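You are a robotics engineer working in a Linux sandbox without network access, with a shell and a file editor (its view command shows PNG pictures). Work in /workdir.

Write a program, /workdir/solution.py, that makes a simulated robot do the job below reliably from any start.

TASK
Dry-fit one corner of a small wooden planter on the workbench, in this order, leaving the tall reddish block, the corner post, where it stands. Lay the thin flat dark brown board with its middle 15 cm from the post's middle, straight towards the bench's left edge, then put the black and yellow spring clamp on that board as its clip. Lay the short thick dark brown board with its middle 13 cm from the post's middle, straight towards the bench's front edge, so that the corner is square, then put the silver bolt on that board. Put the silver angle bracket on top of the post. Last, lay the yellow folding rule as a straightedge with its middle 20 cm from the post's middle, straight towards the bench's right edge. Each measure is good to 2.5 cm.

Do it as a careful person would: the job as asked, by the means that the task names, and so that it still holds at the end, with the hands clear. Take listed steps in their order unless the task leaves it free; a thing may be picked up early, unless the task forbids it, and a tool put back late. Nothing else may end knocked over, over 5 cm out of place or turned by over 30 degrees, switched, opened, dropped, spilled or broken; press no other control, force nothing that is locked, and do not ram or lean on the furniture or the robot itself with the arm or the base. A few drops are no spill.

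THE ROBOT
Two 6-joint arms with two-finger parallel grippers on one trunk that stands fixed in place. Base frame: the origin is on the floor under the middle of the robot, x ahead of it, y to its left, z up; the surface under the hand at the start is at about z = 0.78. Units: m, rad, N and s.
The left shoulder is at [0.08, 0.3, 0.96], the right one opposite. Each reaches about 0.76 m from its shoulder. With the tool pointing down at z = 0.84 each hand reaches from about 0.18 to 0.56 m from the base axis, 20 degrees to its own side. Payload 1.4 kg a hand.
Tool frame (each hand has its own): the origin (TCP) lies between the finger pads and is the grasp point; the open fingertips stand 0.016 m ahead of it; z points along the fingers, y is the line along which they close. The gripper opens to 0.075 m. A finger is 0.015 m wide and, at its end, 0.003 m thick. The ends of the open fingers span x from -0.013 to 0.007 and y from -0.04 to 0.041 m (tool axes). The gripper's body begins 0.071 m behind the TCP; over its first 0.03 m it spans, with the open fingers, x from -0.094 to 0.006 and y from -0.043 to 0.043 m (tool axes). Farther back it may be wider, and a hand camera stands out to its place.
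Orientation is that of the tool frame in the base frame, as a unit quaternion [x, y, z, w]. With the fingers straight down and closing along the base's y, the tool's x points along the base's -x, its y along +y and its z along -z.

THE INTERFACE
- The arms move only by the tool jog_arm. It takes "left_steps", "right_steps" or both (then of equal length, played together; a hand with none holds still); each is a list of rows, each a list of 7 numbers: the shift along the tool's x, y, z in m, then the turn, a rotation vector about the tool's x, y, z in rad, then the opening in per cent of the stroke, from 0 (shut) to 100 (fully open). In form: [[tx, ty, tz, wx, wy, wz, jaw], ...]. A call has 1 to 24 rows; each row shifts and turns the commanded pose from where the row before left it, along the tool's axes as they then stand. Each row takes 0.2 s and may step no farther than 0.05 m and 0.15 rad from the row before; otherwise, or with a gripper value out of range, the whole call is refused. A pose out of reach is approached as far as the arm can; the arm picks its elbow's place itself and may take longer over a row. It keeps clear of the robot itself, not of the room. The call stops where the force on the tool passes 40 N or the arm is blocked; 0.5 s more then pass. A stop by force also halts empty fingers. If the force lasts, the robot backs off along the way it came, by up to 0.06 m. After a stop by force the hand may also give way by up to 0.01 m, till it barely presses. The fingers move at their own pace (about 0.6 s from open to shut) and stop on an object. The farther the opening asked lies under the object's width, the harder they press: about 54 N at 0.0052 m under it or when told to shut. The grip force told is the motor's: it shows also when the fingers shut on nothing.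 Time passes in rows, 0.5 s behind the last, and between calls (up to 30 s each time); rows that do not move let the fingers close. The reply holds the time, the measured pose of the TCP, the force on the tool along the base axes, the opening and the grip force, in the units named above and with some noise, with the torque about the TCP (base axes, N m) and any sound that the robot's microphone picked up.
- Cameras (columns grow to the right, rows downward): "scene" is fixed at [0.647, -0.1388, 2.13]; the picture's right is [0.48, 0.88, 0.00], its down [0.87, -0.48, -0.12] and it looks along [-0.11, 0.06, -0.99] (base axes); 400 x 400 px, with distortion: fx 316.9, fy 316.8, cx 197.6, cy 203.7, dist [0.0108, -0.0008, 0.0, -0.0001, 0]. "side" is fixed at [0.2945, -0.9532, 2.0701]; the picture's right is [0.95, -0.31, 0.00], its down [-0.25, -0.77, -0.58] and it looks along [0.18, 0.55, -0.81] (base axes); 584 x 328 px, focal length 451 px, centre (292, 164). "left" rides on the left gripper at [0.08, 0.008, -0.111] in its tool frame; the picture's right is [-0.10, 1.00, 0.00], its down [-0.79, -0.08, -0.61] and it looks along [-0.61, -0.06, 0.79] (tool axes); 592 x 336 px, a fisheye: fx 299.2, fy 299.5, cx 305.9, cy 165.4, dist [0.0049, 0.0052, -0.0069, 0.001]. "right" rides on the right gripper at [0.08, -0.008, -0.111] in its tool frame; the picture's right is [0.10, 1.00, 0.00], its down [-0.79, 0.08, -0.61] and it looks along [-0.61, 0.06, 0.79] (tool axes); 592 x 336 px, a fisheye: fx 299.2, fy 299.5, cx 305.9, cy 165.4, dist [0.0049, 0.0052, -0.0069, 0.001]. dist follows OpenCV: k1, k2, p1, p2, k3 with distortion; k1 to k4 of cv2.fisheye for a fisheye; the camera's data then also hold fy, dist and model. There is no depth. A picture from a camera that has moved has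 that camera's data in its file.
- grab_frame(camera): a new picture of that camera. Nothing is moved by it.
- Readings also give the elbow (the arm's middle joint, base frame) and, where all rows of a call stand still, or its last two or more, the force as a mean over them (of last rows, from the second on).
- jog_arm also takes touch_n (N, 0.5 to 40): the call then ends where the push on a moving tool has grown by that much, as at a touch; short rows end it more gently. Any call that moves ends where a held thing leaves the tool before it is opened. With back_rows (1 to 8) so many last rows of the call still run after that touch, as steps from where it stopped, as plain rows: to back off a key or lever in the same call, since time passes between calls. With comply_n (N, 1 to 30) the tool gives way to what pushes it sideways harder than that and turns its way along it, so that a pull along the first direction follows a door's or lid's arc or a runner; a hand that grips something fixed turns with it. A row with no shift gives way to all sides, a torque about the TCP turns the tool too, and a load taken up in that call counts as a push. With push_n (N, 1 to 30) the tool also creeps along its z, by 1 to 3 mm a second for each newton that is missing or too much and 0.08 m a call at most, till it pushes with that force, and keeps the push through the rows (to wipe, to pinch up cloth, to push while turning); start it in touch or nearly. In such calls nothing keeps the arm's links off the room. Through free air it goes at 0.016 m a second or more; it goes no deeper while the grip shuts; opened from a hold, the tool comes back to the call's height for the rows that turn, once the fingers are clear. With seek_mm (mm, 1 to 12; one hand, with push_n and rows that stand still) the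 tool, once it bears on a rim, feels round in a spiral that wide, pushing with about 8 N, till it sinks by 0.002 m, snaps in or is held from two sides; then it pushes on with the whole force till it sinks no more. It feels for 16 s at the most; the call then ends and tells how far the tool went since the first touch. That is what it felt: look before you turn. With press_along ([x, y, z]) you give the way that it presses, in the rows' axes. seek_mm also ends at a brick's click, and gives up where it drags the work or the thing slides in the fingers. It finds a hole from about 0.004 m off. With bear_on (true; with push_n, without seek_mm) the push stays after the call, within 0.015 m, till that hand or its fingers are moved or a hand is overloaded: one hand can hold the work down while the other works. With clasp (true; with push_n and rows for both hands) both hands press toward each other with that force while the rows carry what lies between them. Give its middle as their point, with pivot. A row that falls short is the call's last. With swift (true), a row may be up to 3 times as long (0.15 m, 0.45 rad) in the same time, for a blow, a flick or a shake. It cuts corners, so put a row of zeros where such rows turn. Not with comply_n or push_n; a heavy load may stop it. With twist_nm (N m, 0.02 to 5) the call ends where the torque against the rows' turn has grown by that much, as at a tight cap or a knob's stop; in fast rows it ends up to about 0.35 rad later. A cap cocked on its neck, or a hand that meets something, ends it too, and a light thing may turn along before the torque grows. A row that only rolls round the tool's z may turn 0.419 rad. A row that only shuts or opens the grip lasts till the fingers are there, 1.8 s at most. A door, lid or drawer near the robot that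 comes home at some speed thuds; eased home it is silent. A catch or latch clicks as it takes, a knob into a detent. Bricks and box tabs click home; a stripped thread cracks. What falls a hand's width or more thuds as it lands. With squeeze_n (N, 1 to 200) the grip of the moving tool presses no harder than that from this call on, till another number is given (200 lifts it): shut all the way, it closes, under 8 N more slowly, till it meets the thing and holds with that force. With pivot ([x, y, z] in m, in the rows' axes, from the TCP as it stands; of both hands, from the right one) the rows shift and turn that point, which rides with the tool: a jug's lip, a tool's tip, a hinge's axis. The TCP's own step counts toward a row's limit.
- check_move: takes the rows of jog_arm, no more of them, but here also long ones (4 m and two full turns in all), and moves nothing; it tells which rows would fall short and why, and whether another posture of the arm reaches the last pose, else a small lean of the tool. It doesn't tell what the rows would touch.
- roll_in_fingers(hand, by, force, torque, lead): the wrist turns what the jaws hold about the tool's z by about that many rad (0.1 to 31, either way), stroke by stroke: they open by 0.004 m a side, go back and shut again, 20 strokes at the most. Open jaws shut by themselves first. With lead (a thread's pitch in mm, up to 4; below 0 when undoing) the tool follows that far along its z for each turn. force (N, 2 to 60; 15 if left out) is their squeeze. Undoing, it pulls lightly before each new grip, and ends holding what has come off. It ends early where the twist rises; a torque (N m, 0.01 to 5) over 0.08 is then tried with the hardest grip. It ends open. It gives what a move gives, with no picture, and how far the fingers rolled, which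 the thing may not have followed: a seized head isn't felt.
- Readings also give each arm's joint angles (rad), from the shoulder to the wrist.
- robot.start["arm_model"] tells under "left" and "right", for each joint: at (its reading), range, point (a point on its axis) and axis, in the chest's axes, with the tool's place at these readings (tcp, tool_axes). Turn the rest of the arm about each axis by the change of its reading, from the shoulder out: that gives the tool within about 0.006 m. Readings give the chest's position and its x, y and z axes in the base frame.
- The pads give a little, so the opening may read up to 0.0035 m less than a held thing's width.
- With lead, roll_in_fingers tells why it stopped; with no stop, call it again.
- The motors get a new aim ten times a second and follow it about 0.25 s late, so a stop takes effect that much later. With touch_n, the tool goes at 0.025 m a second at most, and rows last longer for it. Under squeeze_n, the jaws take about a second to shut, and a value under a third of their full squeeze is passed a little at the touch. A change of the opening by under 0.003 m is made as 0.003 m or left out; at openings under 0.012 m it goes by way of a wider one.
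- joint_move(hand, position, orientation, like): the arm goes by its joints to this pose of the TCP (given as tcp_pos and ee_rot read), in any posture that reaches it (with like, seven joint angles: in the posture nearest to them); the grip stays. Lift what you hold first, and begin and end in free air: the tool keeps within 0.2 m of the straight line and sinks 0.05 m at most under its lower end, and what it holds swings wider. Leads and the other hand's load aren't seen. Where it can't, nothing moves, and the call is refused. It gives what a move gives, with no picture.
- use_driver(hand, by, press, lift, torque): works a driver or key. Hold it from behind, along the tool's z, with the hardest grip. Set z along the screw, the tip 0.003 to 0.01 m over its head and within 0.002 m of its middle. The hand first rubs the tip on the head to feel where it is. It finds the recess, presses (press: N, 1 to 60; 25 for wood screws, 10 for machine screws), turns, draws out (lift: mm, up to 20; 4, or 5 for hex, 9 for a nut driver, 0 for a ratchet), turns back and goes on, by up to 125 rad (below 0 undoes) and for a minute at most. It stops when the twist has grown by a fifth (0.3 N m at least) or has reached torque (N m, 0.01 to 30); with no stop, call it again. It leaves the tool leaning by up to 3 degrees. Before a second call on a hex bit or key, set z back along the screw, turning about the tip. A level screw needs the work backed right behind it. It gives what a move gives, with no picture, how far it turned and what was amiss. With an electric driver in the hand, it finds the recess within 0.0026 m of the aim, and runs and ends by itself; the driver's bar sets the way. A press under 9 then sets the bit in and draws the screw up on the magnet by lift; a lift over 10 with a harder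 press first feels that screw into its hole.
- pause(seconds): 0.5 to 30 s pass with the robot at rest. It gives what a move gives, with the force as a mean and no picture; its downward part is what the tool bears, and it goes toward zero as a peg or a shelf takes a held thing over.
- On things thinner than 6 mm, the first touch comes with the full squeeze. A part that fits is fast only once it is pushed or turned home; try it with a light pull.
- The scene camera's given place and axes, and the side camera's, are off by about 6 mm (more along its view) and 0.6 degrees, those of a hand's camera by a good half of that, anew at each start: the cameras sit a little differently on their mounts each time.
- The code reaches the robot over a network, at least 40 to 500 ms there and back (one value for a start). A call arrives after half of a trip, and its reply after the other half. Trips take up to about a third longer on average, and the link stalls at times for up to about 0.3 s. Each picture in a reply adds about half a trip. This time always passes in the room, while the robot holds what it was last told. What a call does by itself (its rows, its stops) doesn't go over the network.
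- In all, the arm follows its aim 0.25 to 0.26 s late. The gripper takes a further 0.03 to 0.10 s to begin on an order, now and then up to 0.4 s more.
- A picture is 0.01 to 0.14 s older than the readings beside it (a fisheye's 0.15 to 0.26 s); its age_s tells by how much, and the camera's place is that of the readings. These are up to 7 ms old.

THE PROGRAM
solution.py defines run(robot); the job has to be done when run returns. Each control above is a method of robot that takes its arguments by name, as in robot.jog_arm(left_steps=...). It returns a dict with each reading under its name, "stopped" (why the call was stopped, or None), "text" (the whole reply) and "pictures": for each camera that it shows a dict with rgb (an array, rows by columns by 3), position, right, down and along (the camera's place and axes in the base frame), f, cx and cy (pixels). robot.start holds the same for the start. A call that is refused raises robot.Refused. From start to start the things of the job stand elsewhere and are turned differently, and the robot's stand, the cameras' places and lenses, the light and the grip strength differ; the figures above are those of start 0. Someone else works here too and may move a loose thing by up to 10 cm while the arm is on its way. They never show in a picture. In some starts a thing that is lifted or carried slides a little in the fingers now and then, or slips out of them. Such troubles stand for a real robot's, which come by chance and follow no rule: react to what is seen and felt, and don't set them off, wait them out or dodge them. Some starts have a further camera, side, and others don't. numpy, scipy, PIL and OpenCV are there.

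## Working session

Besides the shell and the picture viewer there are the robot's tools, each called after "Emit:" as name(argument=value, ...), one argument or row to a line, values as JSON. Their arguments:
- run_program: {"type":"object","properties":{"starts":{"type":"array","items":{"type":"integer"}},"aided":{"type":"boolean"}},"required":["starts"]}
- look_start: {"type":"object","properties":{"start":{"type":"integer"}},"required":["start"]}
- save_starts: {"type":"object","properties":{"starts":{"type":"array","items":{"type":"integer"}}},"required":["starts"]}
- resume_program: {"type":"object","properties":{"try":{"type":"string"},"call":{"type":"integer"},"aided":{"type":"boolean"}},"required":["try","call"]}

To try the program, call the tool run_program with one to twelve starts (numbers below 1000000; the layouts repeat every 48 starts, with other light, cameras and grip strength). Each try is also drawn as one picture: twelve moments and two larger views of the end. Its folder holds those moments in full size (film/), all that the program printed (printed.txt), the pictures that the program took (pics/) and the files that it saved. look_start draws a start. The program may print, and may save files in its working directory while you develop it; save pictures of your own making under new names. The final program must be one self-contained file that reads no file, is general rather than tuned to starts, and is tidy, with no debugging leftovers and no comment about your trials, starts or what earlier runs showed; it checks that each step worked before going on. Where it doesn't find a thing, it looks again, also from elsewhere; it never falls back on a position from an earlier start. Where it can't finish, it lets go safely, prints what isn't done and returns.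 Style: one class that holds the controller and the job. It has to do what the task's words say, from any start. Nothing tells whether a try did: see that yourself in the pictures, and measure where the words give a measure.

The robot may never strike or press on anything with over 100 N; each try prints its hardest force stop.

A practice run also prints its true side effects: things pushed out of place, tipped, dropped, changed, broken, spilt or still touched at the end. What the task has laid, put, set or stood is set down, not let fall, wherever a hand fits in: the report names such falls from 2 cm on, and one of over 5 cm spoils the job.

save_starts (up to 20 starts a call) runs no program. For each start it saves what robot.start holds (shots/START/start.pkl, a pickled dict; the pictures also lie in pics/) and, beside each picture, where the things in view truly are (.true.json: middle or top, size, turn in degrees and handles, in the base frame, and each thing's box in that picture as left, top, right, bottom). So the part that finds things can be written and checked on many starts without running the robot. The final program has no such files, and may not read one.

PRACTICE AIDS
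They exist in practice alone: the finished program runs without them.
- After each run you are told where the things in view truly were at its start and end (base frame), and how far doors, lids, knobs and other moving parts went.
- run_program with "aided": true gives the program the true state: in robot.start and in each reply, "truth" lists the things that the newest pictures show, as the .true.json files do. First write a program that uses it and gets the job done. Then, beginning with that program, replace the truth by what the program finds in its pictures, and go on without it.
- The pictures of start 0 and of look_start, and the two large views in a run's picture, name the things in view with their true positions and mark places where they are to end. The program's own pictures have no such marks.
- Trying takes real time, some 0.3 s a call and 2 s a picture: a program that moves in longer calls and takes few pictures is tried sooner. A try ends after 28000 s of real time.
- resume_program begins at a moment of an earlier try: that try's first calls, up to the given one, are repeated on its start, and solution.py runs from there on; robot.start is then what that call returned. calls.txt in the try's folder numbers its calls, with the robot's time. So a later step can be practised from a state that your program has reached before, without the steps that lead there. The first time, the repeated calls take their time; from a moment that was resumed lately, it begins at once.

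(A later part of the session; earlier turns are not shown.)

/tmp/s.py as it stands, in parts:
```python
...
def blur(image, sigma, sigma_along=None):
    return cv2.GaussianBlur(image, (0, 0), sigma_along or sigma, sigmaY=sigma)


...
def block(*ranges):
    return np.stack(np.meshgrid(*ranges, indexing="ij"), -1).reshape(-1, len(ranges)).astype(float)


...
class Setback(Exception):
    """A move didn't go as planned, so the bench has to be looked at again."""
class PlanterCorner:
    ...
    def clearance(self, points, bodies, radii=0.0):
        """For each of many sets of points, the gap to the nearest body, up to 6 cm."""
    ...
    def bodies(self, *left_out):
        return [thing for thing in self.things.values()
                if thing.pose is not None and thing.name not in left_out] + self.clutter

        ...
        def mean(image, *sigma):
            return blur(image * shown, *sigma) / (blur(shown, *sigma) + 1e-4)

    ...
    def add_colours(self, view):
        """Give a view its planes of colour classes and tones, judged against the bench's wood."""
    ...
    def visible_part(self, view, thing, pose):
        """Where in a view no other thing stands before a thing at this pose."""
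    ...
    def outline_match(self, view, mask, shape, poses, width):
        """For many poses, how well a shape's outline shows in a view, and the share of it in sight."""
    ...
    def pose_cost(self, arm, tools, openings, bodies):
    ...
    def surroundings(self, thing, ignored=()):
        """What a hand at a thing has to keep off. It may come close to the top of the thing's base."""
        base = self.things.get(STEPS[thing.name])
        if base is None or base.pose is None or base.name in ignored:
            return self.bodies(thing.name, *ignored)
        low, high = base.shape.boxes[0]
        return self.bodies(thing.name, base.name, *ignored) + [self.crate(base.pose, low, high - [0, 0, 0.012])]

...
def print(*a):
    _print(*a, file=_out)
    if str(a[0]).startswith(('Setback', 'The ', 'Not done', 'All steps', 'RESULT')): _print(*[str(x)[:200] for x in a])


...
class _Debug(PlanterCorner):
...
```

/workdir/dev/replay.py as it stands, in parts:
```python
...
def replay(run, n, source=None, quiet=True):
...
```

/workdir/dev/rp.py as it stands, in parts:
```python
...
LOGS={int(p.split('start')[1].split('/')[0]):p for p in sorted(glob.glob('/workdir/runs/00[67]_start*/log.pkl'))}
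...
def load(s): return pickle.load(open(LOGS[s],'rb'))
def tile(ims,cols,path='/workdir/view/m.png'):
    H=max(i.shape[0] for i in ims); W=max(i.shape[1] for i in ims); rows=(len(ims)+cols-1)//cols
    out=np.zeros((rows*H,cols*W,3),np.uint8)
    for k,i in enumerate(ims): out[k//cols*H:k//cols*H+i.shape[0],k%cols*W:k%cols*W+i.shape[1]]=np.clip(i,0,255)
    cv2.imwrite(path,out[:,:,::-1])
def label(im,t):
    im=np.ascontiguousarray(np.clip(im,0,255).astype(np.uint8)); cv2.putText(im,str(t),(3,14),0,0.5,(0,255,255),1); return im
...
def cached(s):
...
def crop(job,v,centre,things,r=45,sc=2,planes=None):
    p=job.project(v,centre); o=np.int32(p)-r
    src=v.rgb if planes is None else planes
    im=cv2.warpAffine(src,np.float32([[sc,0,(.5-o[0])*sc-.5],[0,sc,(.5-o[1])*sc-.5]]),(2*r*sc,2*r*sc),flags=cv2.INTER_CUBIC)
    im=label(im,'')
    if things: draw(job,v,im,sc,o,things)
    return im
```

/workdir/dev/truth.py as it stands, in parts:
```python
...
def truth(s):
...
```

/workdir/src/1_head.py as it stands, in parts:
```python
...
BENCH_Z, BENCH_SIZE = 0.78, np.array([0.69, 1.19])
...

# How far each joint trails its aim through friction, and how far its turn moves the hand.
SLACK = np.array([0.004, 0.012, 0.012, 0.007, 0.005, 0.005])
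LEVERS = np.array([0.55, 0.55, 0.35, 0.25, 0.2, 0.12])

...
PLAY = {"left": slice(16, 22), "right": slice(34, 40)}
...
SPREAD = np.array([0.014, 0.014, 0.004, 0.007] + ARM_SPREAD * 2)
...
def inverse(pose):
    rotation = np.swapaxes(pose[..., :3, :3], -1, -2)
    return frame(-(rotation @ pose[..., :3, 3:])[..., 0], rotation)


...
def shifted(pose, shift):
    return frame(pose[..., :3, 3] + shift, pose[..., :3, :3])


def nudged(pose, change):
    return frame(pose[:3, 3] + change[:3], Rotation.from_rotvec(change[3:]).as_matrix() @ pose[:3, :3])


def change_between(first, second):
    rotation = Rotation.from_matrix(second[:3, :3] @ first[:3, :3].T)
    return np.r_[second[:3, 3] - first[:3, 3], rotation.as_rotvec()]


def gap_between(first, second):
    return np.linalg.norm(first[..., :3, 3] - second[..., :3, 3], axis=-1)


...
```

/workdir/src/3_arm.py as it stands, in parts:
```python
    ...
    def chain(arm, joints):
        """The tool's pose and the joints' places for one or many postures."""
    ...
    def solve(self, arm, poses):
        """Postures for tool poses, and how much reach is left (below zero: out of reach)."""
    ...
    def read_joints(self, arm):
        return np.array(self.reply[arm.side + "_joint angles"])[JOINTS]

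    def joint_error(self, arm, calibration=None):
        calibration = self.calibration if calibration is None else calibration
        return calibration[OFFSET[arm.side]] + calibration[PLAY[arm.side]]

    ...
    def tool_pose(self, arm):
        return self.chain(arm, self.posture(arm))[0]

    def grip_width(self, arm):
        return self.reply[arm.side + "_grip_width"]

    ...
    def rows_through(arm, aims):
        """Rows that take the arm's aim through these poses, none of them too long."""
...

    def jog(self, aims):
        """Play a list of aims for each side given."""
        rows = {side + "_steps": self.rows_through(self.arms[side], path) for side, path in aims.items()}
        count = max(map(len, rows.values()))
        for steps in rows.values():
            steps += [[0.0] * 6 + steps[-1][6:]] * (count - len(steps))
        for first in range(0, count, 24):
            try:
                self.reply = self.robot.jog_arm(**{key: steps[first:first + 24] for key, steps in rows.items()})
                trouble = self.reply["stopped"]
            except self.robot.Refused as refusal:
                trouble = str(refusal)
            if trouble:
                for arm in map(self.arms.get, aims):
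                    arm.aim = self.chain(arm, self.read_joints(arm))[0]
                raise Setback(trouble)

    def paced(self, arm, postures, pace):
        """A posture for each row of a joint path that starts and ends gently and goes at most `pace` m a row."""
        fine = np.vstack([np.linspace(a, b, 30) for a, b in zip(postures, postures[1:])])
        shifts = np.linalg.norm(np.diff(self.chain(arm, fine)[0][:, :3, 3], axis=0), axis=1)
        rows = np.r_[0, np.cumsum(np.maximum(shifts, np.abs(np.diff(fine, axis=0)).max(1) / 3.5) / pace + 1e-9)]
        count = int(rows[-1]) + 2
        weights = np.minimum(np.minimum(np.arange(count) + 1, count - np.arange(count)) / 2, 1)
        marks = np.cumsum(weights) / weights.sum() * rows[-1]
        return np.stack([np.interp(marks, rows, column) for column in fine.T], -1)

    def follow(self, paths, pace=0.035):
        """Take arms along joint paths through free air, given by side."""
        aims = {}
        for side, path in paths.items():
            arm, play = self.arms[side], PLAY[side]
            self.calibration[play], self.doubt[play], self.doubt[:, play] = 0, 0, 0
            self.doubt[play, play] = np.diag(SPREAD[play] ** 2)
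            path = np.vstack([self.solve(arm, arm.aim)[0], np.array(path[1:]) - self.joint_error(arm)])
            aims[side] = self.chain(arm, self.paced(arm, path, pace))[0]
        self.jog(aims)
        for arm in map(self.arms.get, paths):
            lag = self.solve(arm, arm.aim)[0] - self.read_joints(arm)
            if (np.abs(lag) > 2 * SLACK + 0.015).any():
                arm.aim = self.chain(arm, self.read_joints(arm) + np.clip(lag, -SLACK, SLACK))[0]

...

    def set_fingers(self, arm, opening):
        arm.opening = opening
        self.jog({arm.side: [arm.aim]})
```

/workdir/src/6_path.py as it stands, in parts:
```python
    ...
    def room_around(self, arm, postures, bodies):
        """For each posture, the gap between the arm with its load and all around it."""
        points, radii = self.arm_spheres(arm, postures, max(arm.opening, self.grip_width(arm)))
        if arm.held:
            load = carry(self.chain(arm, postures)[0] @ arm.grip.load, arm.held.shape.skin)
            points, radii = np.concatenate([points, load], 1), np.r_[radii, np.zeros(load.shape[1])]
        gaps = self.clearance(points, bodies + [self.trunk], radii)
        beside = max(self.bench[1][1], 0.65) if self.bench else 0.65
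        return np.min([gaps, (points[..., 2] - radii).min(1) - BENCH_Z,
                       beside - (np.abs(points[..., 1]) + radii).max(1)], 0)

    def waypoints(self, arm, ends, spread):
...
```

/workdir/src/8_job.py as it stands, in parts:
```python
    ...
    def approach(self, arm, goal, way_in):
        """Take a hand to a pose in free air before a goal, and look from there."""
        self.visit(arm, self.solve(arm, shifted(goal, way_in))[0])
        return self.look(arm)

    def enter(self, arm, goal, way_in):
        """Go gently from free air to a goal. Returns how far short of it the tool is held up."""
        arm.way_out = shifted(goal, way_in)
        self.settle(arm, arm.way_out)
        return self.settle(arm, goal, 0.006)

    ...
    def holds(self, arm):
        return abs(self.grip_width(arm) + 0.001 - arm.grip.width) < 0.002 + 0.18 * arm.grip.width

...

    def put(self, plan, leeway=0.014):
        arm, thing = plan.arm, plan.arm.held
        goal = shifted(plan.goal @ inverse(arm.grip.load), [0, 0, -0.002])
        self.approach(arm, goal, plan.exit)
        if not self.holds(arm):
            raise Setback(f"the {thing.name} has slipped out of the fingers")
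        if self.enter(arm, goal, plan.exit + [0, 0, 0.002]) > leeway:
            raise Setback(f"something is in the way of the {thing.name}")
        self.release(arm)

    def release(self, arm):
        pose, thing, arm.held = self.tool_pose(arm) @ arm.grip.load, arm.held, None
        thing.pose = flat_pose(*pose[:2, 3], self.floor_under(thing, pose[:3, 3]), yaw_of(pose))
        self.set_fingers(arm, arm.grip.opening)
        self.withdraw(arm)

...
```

```bash
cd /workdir
python - <<'E'
import re
def sub(f, a, b):
    s=open(f).read(); assert s.count(a)==1, (f, a, s.count(a)); open(f,'w').write(s.replace(a,b))
sub('src/1_head.py','''# How far each joint trails its aim through friction, and how far its turn moves the hand.
SLACK = np.array([0.004, 0.012, 0.012, 0.007, 0.005, 0.005])
LEVERS''','''# How far each joint trails its aim through weight and through friction, and how far its turn moves the hand.
SAG = np.array([0.0, -0.003, -0.0025, -0.0025, 0.0, 0.0])
SLACK = np.array([0.0045, 0.014, 0.0085, 0.0065, 0.0055, 0.005])
LEVERS''')
s=open('src/3_arm.py').read()
a=s.index('    def jog(self'); b=s.index('    def paced(')
s=s[:a]+'''    def jog(self, aims):
        """Play a list of aims for each side given."""
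        rows = {side + "_steps": self.rows_through(self.arms[side], path) for side, path in aims.items()}
        count, trouble = max(map(len, rows.values())), None
        for steps in rows.values():
            steps += [[0.0] * 6 + steps[-1][6:]] * (count - len(steps))
        for first in range(0, count, 24):
            try:
                self.reply = self.robot.jog_arm(**{key: steps[first:first + 24] for key, steps in rows.items()})
                trouble = self.reply["stopped"]
            except self.robot.Refused as refusal:
                trouble = str(refusal)
            if trouble:
                break
        for arm in map(self.arms.get, aims):
            if trouble or gap_between(arm.aim, self.chain(arm, self.read_joints(arm))[0]) > 0.045:
                self.reset_aim(arm)
        if trouble:
            raise Setback(trouble)

    def reset_aim(self, arm):
        """Tell an arm to stay just where it is, so that its aim is known again."""
        position, orientation, angles = (self.reply[arm.side + key] for key in ("_tcp_pos", "_ee_rot", "_joint angles"))
        arm.aim = self.chain(arm, self.read_joints(arm))[0]
        with suppress(self.robot.Refused):
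            self.reply = self.robot.joint_move(hand=arm.side, position=position, orientation=orientation, like=angles)

'''+s[b:]
a=s.index('    def follow(self'); b=s.index('    def set_fingers(')
s=s[:a]+'''    def aims_along(self, arm, path, pace):
        """Aims that take an arm along a joint path, running ahead of each joint by as much as it trails."""
        read = self.read_joints(arm)
        postures = self.paced(arm, np.vstack([read, np.array(path[1:]) - self.joint_error(arm)]), pace)
        lead = self.solve(arm, arm.aim)[0] - read - SAG
        lead[1:4] += (np.clip(lead[2], -0.02, 0.02) - lead[2]) * np.array([-0.5, 1, -0.5])
        slack = np.maximum(SLACK, lead * np.clip(3 * (postures[-1] - read) / SLACK, -1, 1))
        for posture, step in zip(postures, np.diff(postures, axis=0, prepend=[read])):
            lead = np.clip(lead + 6 * step, -slack, slack)
            posture += SAG + lead
        return self.chain(arm, postures)[0]

    def follow(self, paths, pace=0.035):
        """Take arms along joint paths through free air, given by side."""
        for play in map(PLAY.get, paths):
            self.calibration[play], self.doubt[play], self.doubt[:, play] = 0, 0, 0
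            self.doubt[play, play] = np.diag(SPREAD[play] ** 2)
        self.jog({side: self.aims_along(self.arms[side], path, pace) for side, path in paths.items()})

    def glide(self, arm, goal, pace=0.015):
        """Move the tool straight to a pose near by. Returns how far from it the tool stays."""
        start = self.tool_pose(arm)
        line = np.array([nudged(start, share * change_between(start, goal)) for share in np.linspace(0, 1, 12)])
        self.jog({arm.side: self.aims_along(arm, self.solve(arm, line)[0], pace)})
        return gap_between(self.tool_pose(arm), goal)

    def settle(self, arm, goal, pace=0.015):
        """Glide to a pose and mend a small miss, unless the tool is held up."""
        for _ in range(4):
            before, gap = self.tool_pose(arm), self.glide(arm, goal, pace)
            if not 0.003 < gap < 0.014 or gap_between(before, self.tool_pose(arm)) < 0.001:
                break
        return gap

'''+s[b:]
open('src/3_arm.py','w').write(s)
sub('src/6_path.py','''        """For each posture, the gap between the arm with its load and all around it."""''','''        """For each posture, the gap between the arm with its load and all around it. The post gets a wider berth."""''')
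sub('src/6_path.py','''        gaps = self.clearance(points, bodies + [self.trunk], radii)
        beside = max(self.bench[1][1], 0.65) if self.bench else 0.65
        return np.min([gaps, (points[..., 2] - radii).min(1) - BENCH_Z,
                       beside - (np.abs(points[..., 1]) + radii).max(1)], 0)''','''        beside = max(self.bench[1][1], 0.65) if self.bench else 0.65
        return np.min([self.clearance(points, bodies + [self.trunk], radii),
                       0.65 * self.clearance(points, [body for body in bodies if body.name == "post"], radii),
                       (points[..., 2] - radii).min(1) - BENCH_Z, beside - (np.abs(points[..., 1]) + radii).max(1)], 0)''')
sub('src/8_job.py','''        return abs(self.grip_width(arm) + 0.001 - arm.grip.width) < 0.002 + 0.18 * arm.grip.width''','''        width = self.grip_width(arm)
        return width > 0.0007 and abs(width + 0.001 - arm.grip.width) < 0.002 + 0.18 * arm.grip.width''')
sub('src/8_job.py','''    def put(self, plan, leeway=0.014):
        arm, thing = plan.arm, plan.arm.held
        goal = shifted(plan.goal @ inverse(arm.grip.load), [0, 0, -0.002])
        self.approach(arm, goal, plan.exit)
''','''    def put(self, plan, leeway=0.03):
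        """Set a load down. It may have slid in the fingers, so it comes in high and may land early."""
        arm, thing = plan.arm, plan.arm.held
        goal = shifted(plan.goal @ inverse(arm.grip.load), [0, 0, -0.002])
        ways_in = plan.exit + np.outer([0.024, 0.016, 0.008], [0, 0, 1])
        hand_free = np.isfinite(self.pose_cost(arm, shifted(goal, ways_in), np.full(3, arm.grip.opening), self.bodies(thing.name)))
        self.approach(arm, goal, [*ways_in[hand_free & (plan.goal[2, 3] > BENCH_Z + 0.1)], plan.exit][0])
''')
sub('src/8_job.py','''        pose, thing, arm.held = self.tool_pose(arm) @ arm.grip.load, arm.held, None
''','''        self.glide(arm, self.tool_pose(arm))
        pose, thing, arm.held = self.tool_pose(arm) @ arm.grip.load, arm.held, None
''')
E
dev/build.sh dbg; cat dev/replay.py dev/rp.py dev/sc.py dev/v7.py; ls runs runs/011_start27
```

```text
1631 solution.py
# from replay import replay; ns, job = replay('010_start16', 95): runs that try's own program on its logged replies, till it asks for call n+1
import pickle, sys, io, os, contextlib
class Stop(BaseException): pass
def replay(run, n, source=None, quiet=True):
    st, calls = pickle.load(open(f'/workdir/runs/{run}/log.pkl', 'rb'))
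    src = open(source or f'/workdir/runs/{run}/solution.py').read().replace("open('log.txt', 'w')", "open('/tmp/replay_log.txt', 'w')")
    ns = {}; exec(compile(src, 'prog', 'exec'), ns)
    class R:
        Refused = RuntimeError; start = st; i = 0
        def __getattr__(s, name):
            def call(**k):
                if R.i >= n: raise Stop
                c = calls[R.i]; R.i += 1
                assert c[0] == name, (R.i, c[0], name)
                return c[2]
            return call
    job = ns['_Debug'](ns['_Log'](R()))
    try:
        job.run()
    except Stop: pass
    ns['_out'].flush()
    return ns, job, calls
import glob, pickle, numpy as np, cv2, sys
sys.path.insert(0,'/workdir/dev')
src=''.join(open(f).read() for f in sorted(glob.glob('/workdir/src/[0-9]_*.py')))
exec(compile(src,'prog','exec'))
LOGS={int(p.split('start')[1].split('/')[0]):p for p in sorted(glob.glob('/workdir/runs/00[67]_start*/log.pkl'))}
NAMES={'cherry block':'post','spring clamp':'clamp','angle bracket':'bracket','folding rule':'rule','bolt':'bolt'}
def true_things(lst):
    o={}
    for t in lst:
        n=NAMES.get(t['name'],t['name'])
        if n=='walnut offcut': n='thin board' if t['size'][0]>.13 else 'thick board'
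        o[n]=t
    return o
def true_pose(n,t):
    p=flat_pose(*t['centre'][:2],max(.78,t['centre'][2]-t['size'][2]/2) if t['centre'][2]-t['size'][2]/2>.79 else .78,np.radians(t['yaw']))
    if n=='clamp': p=p@frame([-0.002,-0.022,0])
    return p
class Fake:
    Refused=RuntimeError
    def __init__(s,start): s.start=start; s.q=[]
    def pause(s,**k): return s.q.pop(0)
    grab_frame=pause
def load(s): return pickle.load(open(LOGS[s],'rb'))
def tile(ims,cols,path='/workdir/view/m.png'):
    H=max(i.shape[0] for i in ims); W=max(i.shape[1] for i in ims); rows=(len(ims)+cols-1)//cols
    out=np.zeros((rows*H,cols*W,3),np.uint8)
    for k,i in enumerate(ims): out[k//cols*H:k//cols*H+i.shape[0],k%cols*W:k%cols*W+i.shape[1]]=np.clip(i,0,255)
    cv2.imwrite(path,out[:,:,::-1])
def label(im,t):
    im=np.ascontiguousarray(np.clip(im,0,255).astype(np.uint8)); cv2.putText(im,str(t),(3,14),0,0.5,(0,255,255),1); return im
def draw(job,view,im,sc=1,off=(0,0),things=None):
    for th in things or job.bodies():
        if th.pose is None: continue
        if hasattr(th.shape,'parts'):
            e=th.shape.edges; eye=carry(inverse(th.pose),[view.pose[:3,3]])[0]
            rim=(((eye-e.points)*e.first).sum(1)>0)!=(((eye-e.points)*e.second).sum(1)>0)
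            for p in (job.project(view,carry(th.pose,e.points[rim]))+.5-off)*sc: 
                if np.abs(p).max()<5000: cv2.circle(im,(int(p[0]),int(p[1])),1,(0,255,0),-1)
        else:
            P=(job.project(view,carry(th.pose,block(*th.shape.boxes[0].T)))+.5-off)*sc
            cv2.polylines(im,[cv2.convexHull(np.int32(P))],True,(255,0,255),1)
def err(n,pose,t):
    tp=true_pose(n,t); d=pose[:3,3]-tp[:3,3]; per=np.pi if n not in('clamp','bracket','bolt') else 2*np.pi
    return d[0]*1e3,d[1]*1e3,np.degrees((yaw_of(pose)-yaw_of(tp)+per/2)%per-per/2)
def scene0(s):
    st,calls=load(s); job=PlanterCorner(Fake(st)); T=true_things(st['truth'])
    pics=[c[2]['pictures']['scene'] for c in calls if c[0]=='grab_frame' and c[1]['camera']=='scene']
    v=job.make_view(pics[0],job.overhead); v.rgb=(v.rgb+pics[1]['rgb'])/2
    job.find_bench(v); job.add_colours(v); job.read_scene(v)
    return st,calls,job,T,v
def hand_views(st,calls,job,verbose=False):
    for side,arm in job.arms.items(): job.find_seat(arm,st['pictures'][side])
    out=[]; last=None
    for i,c in enumerate(calls):
        if c[0]=='grab_frame' and c[1]['camera']!='scene':
            arm=job.arms[c[1]['camera']]; play=PLAY[arm.side]
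            job.calibration[play], job.doubt[play], job.doubt[:, play] = 0, 0, 0
            job.doubt[play, play] = np.diag(SPREAD[play] ** 2)
            job.robot.q=[calls[i-1][2],c[2]]
            v=job.look(arm); v.side=arm.side; v.truth=true_things(c[2].get('truth',[])); v.play=job.calibration[play].copy(); v.q=job.read_joints(arm); out.append(v)
    return out
_job=None
def cached(s):
    global _job
    if _job is None: _job=PlanterCorner(Fake(load(0)[0]))
    job=_job; bench,V,poses,T=pickle.load(open(f'/tmp/cal{s}.pkl','rb')); job.bench=bench
    V=[Record(**w) for w in V]
    for w in V: job.add_colours(w)
    for n,p in poses.items(): job.things[n].pose=p; job.things[n].shape=job.things[n].shapes[0]
    # map -> truth similarity from planks
    ns=('post','thin board','thick board','rule')
    A=np.array([complex(*poses[n][:2,3]) for n in ns]); B=np.array([complex(*T[n]['centre'][:2]) for n in ns])
    k=np.vdot(B-B.mean(),A-A.mean())/np.vdot(B-B.mean(),B-B.mean())
    def tp(n,t):
        p=true_pose(n,t); z=(complex(*p[:2,3])-B.mean())*k+A.mean()
        return flat_pose(z.real,z.imag,p[2,3],yaw_of(p)+np.angle(k))
    return job,V,T,tp
def lerr(pose,tp,per=2*np.pi):
    d=(inverse(tp)@pose)
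    return '%4.0f %4.0f %4.0f'%(d[0,3]*1e3,d[1,3]*1e3,np.degrees((yaw_of(d)+per/2)%per-per/2))
def crop(job,v,centre,things,r=45,sc=2,planes=None):
    p=job.project(v,centre); o=np.int32(p)-r
    src=v.rgb if planes is None else planes
    im=cv2.warpAffine(src,np.float32([[sc,0,(.5-o[0])*sc-.5],[0,sc,(.5-o[1])*sc-.5]]),(2*r*sc,2*r*sc),flags=cv2.INTER_CUBIC)
    im=label(im,'')
    if things: draw(job,v,im,sc,o,things)
    return im
# usage: sc.py run call... : crops of the logged pictures (1-based call numbers)
from rp import *
st,calls=pickle.load(open(f'/workdir/runs/{sys.argv[1]}/log.pkl','rb')); ims=[]
for c in sys.argv[2:]:
    r=calls[int(c)-1][2]; (cam,p),=r['pictures'].items(); im=p['rgb']
    if cam=='scene':
        v=PlanterCorner.make_view(p,PlanterCorner.given_pose(p)); o=np.int32(PlanterCorner.project(v,np.array([.55,.05,.78])))
        im=cv2.resize(im[max(o[1]-75,0):o[1]+75,max(o[0]-125,0):o[0]+125],None,fx=3,fy=3,interpolation=cv2.INTER_CUBIC)
    ims.append(label(im,c))
tile(ims,2)
from rp import *
import time
ims=[]; rng=np.random.default_rng(0)
for s in [int(a) for a in sys.argv[1:]] or sorted(LOGS):
    job,V,T,tp=cached(s); line='%2d '%s; t0=time.time()
    for n,ks in (('clamp',[5]),('bolt',[10]),('bracket',[11]),('bracket',[12]),('bracket',[11,12])):
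        v=V[ks[-1]]; th=job.things[n]; t=v.truth.get(n,T[n]); p=tp(n,t); t0=time.time()
        g=shifted(p,[*rng.uniform(-.015,.015,2),0])@flat_pose(0,0,0,rng.uniform(0,6))
        f=job.fit(th,th.shape,g,[V[k] for k in ks],0.025,True); dt=time.time()-t0
        far=max(job.fit(th,th.shape,shifted(p,d),[V[k] for k in ks],0.009).score for d in ([0,.07,0],[-.07,0,0],[0,-.07,0]))
        line+='| %s %s (%.2f %.2f) %.1fs'%(n[:4],lerr(f.pose,p),f.score,far,dt)
    print(line)
runs:
003_start0
004_start22
004_start3
004_start7
005_start0
006_start0
006_start7
006_start8
007_start10
007_start16
007_start17
007_start22
007_start25
007_start3
007_start30
007_start31
007_start33
007_start35
007_start4
007_start9
008_start13
009_start0
009_start8
010_start0
010_start16
010_start27
010_start8
011_start16
011_start27
011_start3
011_start9
012_start3

runs/011_start27:
calls.txt
film
film.png
log.pkl
log.txt
pics
printed.txt
solution.py
```

```bash
cd /workdir; python - <<'E'
def sub(f, a, b):
    s=open(f).read(); assert s.count(a)==1, (f, a, s.count(a)); open(f,'w').write(s.replace(a,b))
s=open('src/8_job.py').read()
a=s.index('    def put(self'); b=s.index('    def release(')
s=s[:a]+'''    def way_down(self, plan, goal):
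        """The steepest way onto a goal that the arm has room for, and a high one onto the post."""
        shares, heights = block((0, 0.5, 1), (0.05, 0.04, 0.03) if plan.goal[2, 3] > BENCH_Z + 0.1 else (0.035, 0.028)).T
        ways = np.c_[np.outer(shares, plan.exit[:2]), heights]
        costs = 4 * shares - 150 * heights + self.pose_cost(
            plan.arm, shifted(goal, ways), np.full(len(ways), plan.arm.grip.opening), self.surroundings(plan.arm.held))
        return ways[costs.argmin()] if np.isfinite(costs.min()) else plan.exit

    def put(self, plan, leeway=0.03):
        """Set a load down. It may have slid in the fingers, so it may land early by some leeway."""
        arm, thing = plan.arm, plan.arm.held
        goal = shifted(plan.goal @ inverse(arm.grip.load), [0, 0, -0.002])
        way_in = self.way_down(plan, goal) + [0, 0, 0.002]
        self.approach(arm, goal, way_in)
        if not self.holds(arm):
            raise Setback(f"the {thing.name} has slipped out of the fingers")
        if self.enter(arm, goal, way_in) > leeway:
            raise Setback(f"something is in the way of the {thing.name}")
        arm.way_out = shifted(goal, plan.exit + [0, 0, 0.002])
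        self.release(arm)

'''+s[b:]
open('src/8_job.py','w').write(s)
E
grep -v -E '  (glide|feel)|track|rival' runs/011_start27/log.txt | grep -n -i -E 'brack' | cut -c1-220 | head -70; cd dev; python sc.py 011_start27 36 67
```

```text
6:[3 8s]    adopt bracket 0.31/0.99 
8:[3 8s] survey thin *(1 3 0d) post(-2 14 -3d) thick*(3 4 1d) rule*(5 3 0d) clamp(1 4 -1d) brack(-0 3 -177d) bolt(3 4 -2d)
19:[30 76s]    adopt bracket 0.29/1.00 (-0 -1 -1d)
21:[30 76s] sweep  thin *(-0 0 0d) post*(0 17 0d) thick*(1 0 1d) rule*(3 0 0d) clamp*(-1 3 -1d) brack(-0 -1 -1d) bolt(1 1 -1d) S [ 9. 18.  1.  2.]
22:[33 110s] survey thin *(0 -0 0d) post*(-9 -1 0d) thick*(1 1 1d) rule*(3 1 0d) clamp*(-1 3 -1d) brack(-0 -1 -1d) bolt(0 2 -1d)
24:[36 118s]    inspect bracket 1 0.27/1.00 (-9 6 19d)
25:The bracket isn't where it seemed to be.
26:[39 124s]    adopt bracket 0.31/0.96 (-1 0 -176d)
27:[39 124s] survey thin *(0 -0 0d) post*(-9 -1 0d) thick*(1 1 1d) rule*(3 1 0d) clamp*(-1 3 -1d) brack(-1 0 -176d) bolt(0 2 -1d)
37:[64 175s]    adopt bracket 0.28/1.00 (-0 -1 -2d)
39:[64 175s] sweep  thin *(0 -1 0d) post*(-9 -0 -0d) thick*(2 0 1d) rule*(3 0 0d) clamp*(-0 2 -1d) brack(-0 -1 -2d) bolt*(3 2 0d) S [0. 0. 0. 0.]
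41:[67 208s]    inspect bracket 1 0.22/1.00 (-0 1 0d)
42:The bracket isn't where it seemed to be.
43:[70 214s]    adopt bracket 0.17/1.00 (-279 579 37d)
44:[70 214s] survey thin *(0 -1 0d) post*(-9 -0 -0d) thick*(2 0 1d) rule*(3 0 0d) clamp*(-0 2 -1d) brackLOST bolt*(3 2 0d)
50:[82 240s]    adopt bracket 0.19/1.00 (-177 2 54d)
51:[82 240s] sweep  thin *(0 -1 0d) post*(-9 -0 0d) thick*(1 0 1d) rule*(3 0 0d) clamp*(-1 2 -1d) brackLOST bolt*(2 2 0d) S [0. 0. 0. 0.]
60:[105 295s]    adopt bracket 0.13/1.00 (9 380 -116d)
61:[105 295s] sweep  thin *(1 -1 0d) post*(-9 0 -0d) thick*(2 -0 1d) rule*(4 0 0d) clamp*(0 2 -1d) brackLOST bolt*(3 1 0d) S [0. 0. 0. 0.]
71:[131 378s]    adopt bracket 0.19/1.00 (197 -394 140d)
72:[131 378s] sweep  thin *(-0 -1 0d) post*(-8 -0 1d) thick*(1 0 1d) rule*(2 0 0d) clamp*(-1 2 -1d) brackLOST bolt*(2 2 0d) S [0. 0. 0. 0.]
81:[154 458s]    adopt bracket 0.22/1.00 (194 -397 135d)
82:[154 458s] sweep  thin *(1 -2 0d) post*(-10 1 -0d) thick*(2 -1 1d) rule*(4 -1 0d) clamp*(1 1 -1d) brack(194 -397 135d) bolt*(3 1 0d) S [0. 0. 0. 0.]
83:The bracket isn't where it seemed to be.
84:[157 492s]    adopt bracket 0.22/1.00 (-180 -17 45d)
85:[157 492s] survey thin *(1 -2 0d) post*(-10 1 -0d) thick*(2 -1 1d) rule*(4 -1 0d) clamp*(1 1 -1d) brack(-180 -17 45d S2) bolt*(3 1 0d)
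92:[173 530s]    adopt bracket 0.24/1.00 (-88 -401 -39d S2)
93:[173 530s] sweep  thin *(2 -1 0d) post*(-10 -0 -0d) thick*(3 0 1d) rule*(4 0 0d) clamp*(1 2 -1d) brack(-88 -401 -39d) bolt*(4 2 0d) S [0. 0. 0. 0.]
103:[195 600s] survey thin *(2 -0 1d) post*(-10 -0 -0d) thick*(3 0 1d) rule*(4 0 0d) clamp*(1 2 -1d) brack(-88 -401 -39d) bolt*(4 2 0d)
115:[218 644s] survey thin *(2 -0 1d) post*(-10 -0 -0d) thick*(3 0 1d) rule*(4 0 0d) clamp*(1 -1 1d) brack(-88 -401 -39d) bolt*(4 2 0d)
125:[244 696s] survey thin *(2 -0 1d) post*(-10 -0 -0d) thick*(2 -1 1d) rule*(4 0 0d) clamp*(1 -1 1d) brack(-88 -401 -39d) bolt*(4 2 0d)
135:[269 741s] survey thin *(2 -0 1d) post*(-10 -0 -0d) thick*(3 -1 0d) rule*(4 0 0d) clamp*(1 -1 1d) brack(-88 -401 -39d) bolt*(4 2 0d)
147:[292 781s] survey thin *(2 -0 1d) post*(-10 -0 -0d) thick*(3 -1 0d) rule*(4 0 0d) clamp*(1 -1 1d) brack(-88 -401 -39d) bolt*(2 1 1d)
148:[292 781s] PICK bracket right w40 open74 tilt30 slant0 cost1.8 at [ 0.524 -0.519  0.815] entry [0.    0.    0.035]
150:[295 789s]    fit bracket 0.29/0.92 was (-88 -401 -39d) now (-91 -415 -31d)
153:Setback: the fingers didn't get hold of the bracket
155:[306 806s] survey thin *(2 -0 1d) post*(-10 -0 -0d) thick*(3 -1 0d) rule*(4 0 0d) clamp*(1 -1 1d) brack(-90 -412 -31d) bolt*(2 1 1d)
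156:[306 806s] PICK bracket right w40 open74 tilt54 slant0 cost3.1 at [ 0.523 -0.534  0.815] entry [0.    0.    0.035]
158:[309 812s]    fit bracket 0.10/0.97 was (-90 -412 -31d) now (-95 -403 -37d)
159:Setback: the bracket isn't before the fingers
160:[313 818s] survey thin *(2 -0 1d) post*(-10 -0 -0d) thick*(3 -1 0d) rule*(4 0 0d) clamp*(1 -1 1d) brack(-90 -412 -31d) bolt*(2 1 1d)
161:[313 818s] PICK bracket right w40 open74 tilt54 slant0 cost3.1 at [ 0.523 -0.534  0.815] entry [0.    0.    0.035]
163:[316 824s]    fit bracket 0.03/0.97 was (-90 -412 -31d) now (-98 -402 -39d)
164:Setback: the bracket isn't before the fingers
165:[320 830s] survey thin *(2 -0 1d) post*(-10 -0 -0d) thick*(3 -1 0d) rule*(4 0 0d) clamp*(1 -1 1d) brack(-90 -412 -31d) bolt*(2 1 1d)
166:[320 830s] PICK bracket right w40 open74 tilt54 slant0 cost3.1 at [ 0.523 -0.534  0.815] entry [0.    0.    0.035]
168:[323 835s]    fit bracket 0.04/0.97 was (-90 -412 -31d) now (-100 -403 -38d)
169:Setback: the bracket isn't before the fingers
170:[327 841s] survey thin *(2 -0 1d) post*(-10 -0 -0d) thick*(3 -1 0d) rule*(4 0 0d) clamp*(1 -1 1d) brack(-90 -412 -31d) bolt*(2 1 1d)
171:[327 841s] PICK bracket right w40 open74 tilt54 slant0 cost3.1 at [ 0.523 -0.534  0.815] entry [0.    0.    0.035]
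173:[330 847s]    fit bracket 0.04/0.97 was (-90 -412 -31d) now (-96 -402 -40d)
174:Setback: the bracket isn't before the fingers
175:[334 853s] survey thin *(2 -0 1d) post*(-10 -0 -0d) thick*(3 -1 0d) rule*(4 0 0d) clamp*(1 -1 1d) brack(-90 -412 -31d) bolt*(2 1 1d)
176:[334 853s] PICK bracket right w40 open74 tilt54 slant0 cost3.1 at [ 0.523 -0.534  0.815] entry [0.    0.    0.035]
178:[337 859s]    fit bracket 0.01/0.99 was (-90 -412 -31d) now (-77 -420 -28d)
179:Setback: the bracket isn't before the fingers
180:[341 865s] survey thin *(2 -0 1d) post*(-10 -0 -0d) thick*(3 -1 0d) rule*(4 0 0d) clamp*(1 -1 1d) brack(-90 -412 -31d) bolt*(2 1 1d)
181:[341 865s] PICK bracket right w40 open74 tilt54 slant0 cost3.1 at [ 0.523 -0.534  0.815] entry [0.    0.    0.035]
183:[344 871s]    fit bracket 0.02/0.97 was (-90 -412 -31d) now (-80 -421 -33d)
184:Setback: the bracket isn't before the fingers
185:[348 877s] survey thin *(2 -0 1d) post*(-10 -0 -0d) thick*(3 -1 0d) rule*(4 0 0d) clamp*(1 -1 1d) brack(-90 -412 -31d) bolt*(2 1 1d)
186:[348 877s] PICK bracket right w40 open74 tilt54 slant0 cost3.1 at [ 0.523 -0.534  0.815] entry [0.    0.    0.035]
188:[351 883s]    fit bracket 0.05/0.93 was (-90 -412 -31d) now (-80 -424 -14d)
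189:Setback: the bracket isn't before the fingers
190:[355 889s] survey thin *(2 -0 1d) post*(-10 -0 -0d) thick*(3 -1 0d) rule*(4 0 0d) clamp*(1 -1 1d) brack(-90 -412 -31d) bolt*(2 1 1d)
191:[355 889s] PICK bracket right w40 open74 tilt54 slant0 cost3.1 at [ 0.523 -0.534  0.815] entry [0.    0.    0.035]
193:[358 894s]    fit bracket 0.04/0.96 was (-90 -412 -31d) now (-86 -399 -42d)
194:Setback: the bracket isn't before the fingers
195:[362 900s] survey thin *(2 -0 1d) post*(-10 -0 -0d) thick*(3 -1 0d) rule*(4 0 0d) clamp*(1 -1 1d) brack(-90 -412 -31d) bolt*(2 1 1d)
196:[362 900s] PICK bracket right w40 open74 tilt54 slant0 cost3.1 at [ 0.523 -0.534  0.815] entry [0.    0.    0.035]
```

View /workdir/view/m.png

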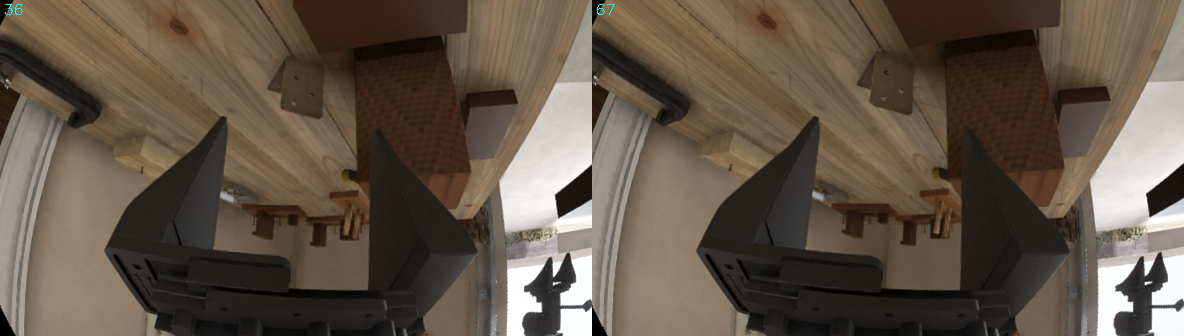

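```bash
cd /workdir/dev; ls /tmp/cal*.pkl | wc -l; cat > b1.py <<'E'
from rp import *
ims=[]
for s in sorted(LOGS):
    job,V,T,tp=cached(s); th=job.things['bracket']; L=[]
    for k,v in enumerate(V):
        if not v.fisheye: continue
        t=v.truth.get('bracket')
        if t is None: continue
        p=tp('bracket',t); m,sg=job.outline_match(v,job.visible_part(v,th,p),th.shape,p[None],.002)
        d=np.linalg.norm(v.pose[:3,3]-p[:3,3])
        if sg[0]>.6 and d<.36:
            f=job.fit(th,th.shape,p,[v],.006); L.append((f.score,k,p,d))
    L.sort(key=lambda x:x[0]); print(s,' '.join('%.2f@%.0f'%(a[0],a[3]*100) for a in L))
    for sc,k,p,d in L[:2]+L[-1:]:
        ims.append(label(crop(job,V[k],p[:3,3]+[0,0,.025],None,r=40,sc=2),'%d/%d %.2f'%(s,k,sc)))
tile(ims,9)
E
OMP_NUM_THREADS=1 python b1.py
```

```text
15
0 0.89@26 1.03@22
3 0.72@26 0.96@22
4 0.52@26 0.53@29 0.54@23 0.56@35
7 0.40@29 0.41@33 0.65@23 0.83@24
8 0.60@26 0.66@34 0.75@23
9 0.55@25 0.64@25 0.69@30
10 0.71@22 0.75@33 0.94@22 0.99@22
16 0.64@35 0.75@26 0.79@23
17 0.30@31 0.31@34 0.36@36 0.52@26
22 0.63@34 0.70@20 0.89@23 1.01@22
25 0.63@25 0.70@27 0.80@22
30 0.38@35 0.47@31 0.57@26 0.60@27
31 0.62@22 0.85@22
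33 0.34@30 0.38@25
35 0.50@32 0.57@25 0.57@30
```

View /workdir/view/m.png

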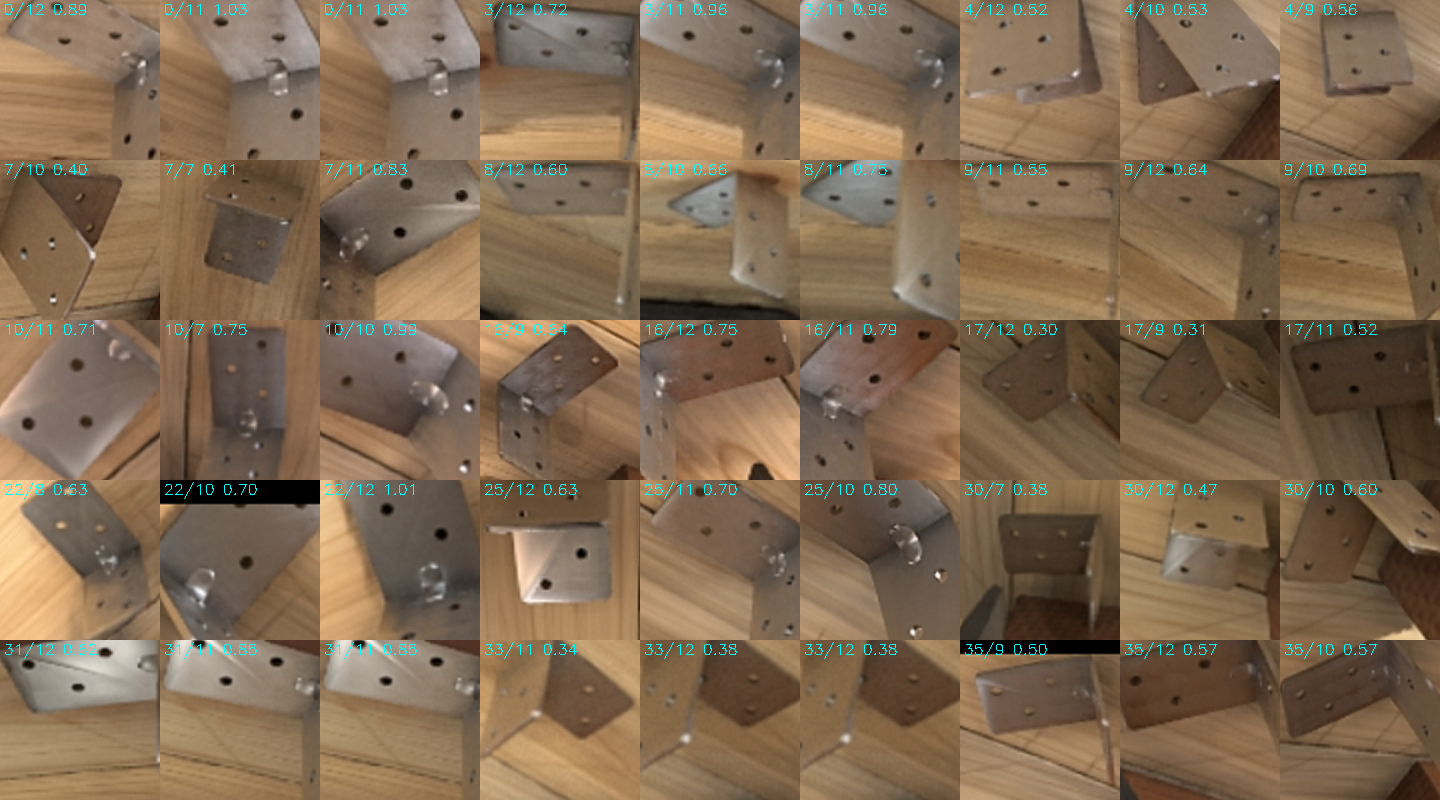

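```bash
cd /workdir/dev; cat > b0.py <<'E'
# dump the hand views of 011_start27 (up to call 67) with the job's state
from replay import *
import numpy as np
src=open('/workdir/runs/011_start27/solution.py').read()
src+='''
_V=[]
_old=_Debug.look
def _look(s,arm):
    v=_old(s,arm); _V.append((len(s.robot.calls),v,{n:(None if t.pose is None else t.pose.copy()) for n,t in s.things.items()})); return v
_Debug.look=_look
'''
open('/tmp/s27.py','w').write(src)
ns,job,calls=replay('011_start27',68,'/tmp/s27.py')
V=[(c,{k:x for k,x in vars(v).items() if k not in('planes','tones','layers')},p) for c,v,p in ns['_V']]
pickle.dump((job.bench,V,{n:t.pose for n,t in job.things.items()},{k:x for k,x in vars(job.scene).items() if k not in('planes','tones','layers')}),open('/tmp/v27.pkl','wb'))
print([c for c,_,_ in V])
E
OMP_NUM_THREADS=1 python b0.py
cat > b2.py <<'E'
# dataset: (start, view index, true pose fitted locally)
from rp import *
import rp
def sets():
    for s in sorted(LOGS):
        job,V,T,tp=cached(s); L=[]
        for k,v in enumerate(V):
            if v.fisheye and v.truth.get('bracket') is not None: L.append((k,v,tp('bracket',v.truth['bracket'])))
        yield s,job,L
    job=rp._job; bench,V,poses,sc=pickle.load(open('/tmp/v27.pkl','rb')); job.bench=bench
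    for n,p in poses.items(): job.things[n].pose=p
    L=[]
    for c,w,_ in V:
        if c>30:
            v=Record(**w); job.add_colours(v); L.append((c,v,poses['bracket'].copy()))
    yield 27,job,L
def usable(job,L):
    th=job.things['bracket']
    for k,v,p in L:
        m,sg=job.outline_match(v,job.visible_part(v,th,p),th.shape,p[None],.002)
        d=np.linalg.norm(v.pose[:3,3]-p[:3,3])
        if sg[0]>.6 and d<.33: yield k,v,p,d
E
cat > b3.py <<'E'
from b2 import *
ims=[]
for s,job,L in sets():
    if s not in (27,17,33,30,9,4): continue
    for k,v,p,d in list(usable(job,L))[:2]:
        reach=round(.006/(d/v.focal[0])); c=p[:3,3]+[0,0,.025]
        ims.append(label(crop(job,v,c,[Record(pose=p,shape=job.things['bracket'].shape)],r=55,sc=1.5 and 2),'%d/%d'%(s,k)))
        for sd,si,eps in ((reach/6,reach/2.5,.02),(reach/4,reach/2.5,.04)):
            down,right=np.gradient(blur(v.tones,sd)*reach/2,axis=(0,1))
            xx,yy,xy=(blur((a*b).mean(2),si) for a,b in ((right,right),(down,down),(right,down)))
            sp=(xx+yy-np.hypot(xx-yy,2*xy))/(xx+yy+eps**2)
            ims.append(crop(job,v,c,None,r=55,sc=2,planes=np.dstack([sp*255]*3)))
tile(ims,6)
E
OMP_NUM_THREADS=1 python b3.py
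```

```text
The bracket isn't where it seemed to be.
The bracket isn't where it seemed to be.
[6, 9, 13, 16, 20, 23, 27, 30, 36, 42, 45, 48, 51, 55, 58, 61, 64, 67]Traceback (most recent call last):
  File "/workdir/dev/b3.py", line 3, in <module>
    for s,job,L in sets():
                   ~~~~^^
  File "/workdir/dev/b2.py", line 15, in sets
    v=Record(**w); job.add_colours(v); L.append((c,v,poses['bracket'].copy()))
                                                     ^^^^^^^^^^^^^^^^^^^^^
AttributeError: 'NoneType' object has no attribute 'copy'
```

View /workdir/view/m.png

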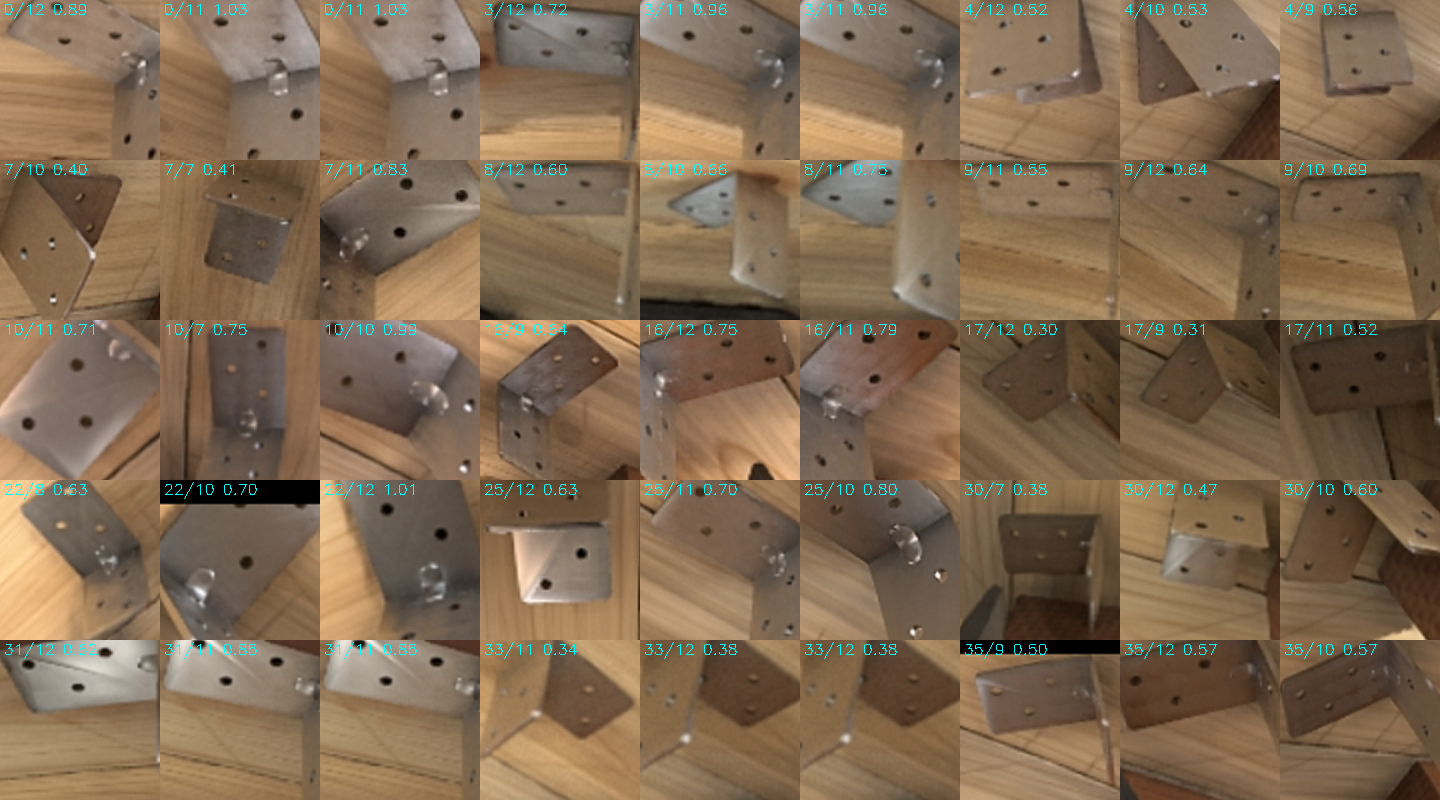

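```bash
cd /workdir/dev; sed -i "s/    for n,p in poses.items(): job.things\[n\].pose=p$/    poses=V[-1][2]\n    for n,p in poses.items(): job.things[n].pose=p/" b2.py; OMP_NUM_THREADS=1 python b3.py
```

```text
(no output)
```

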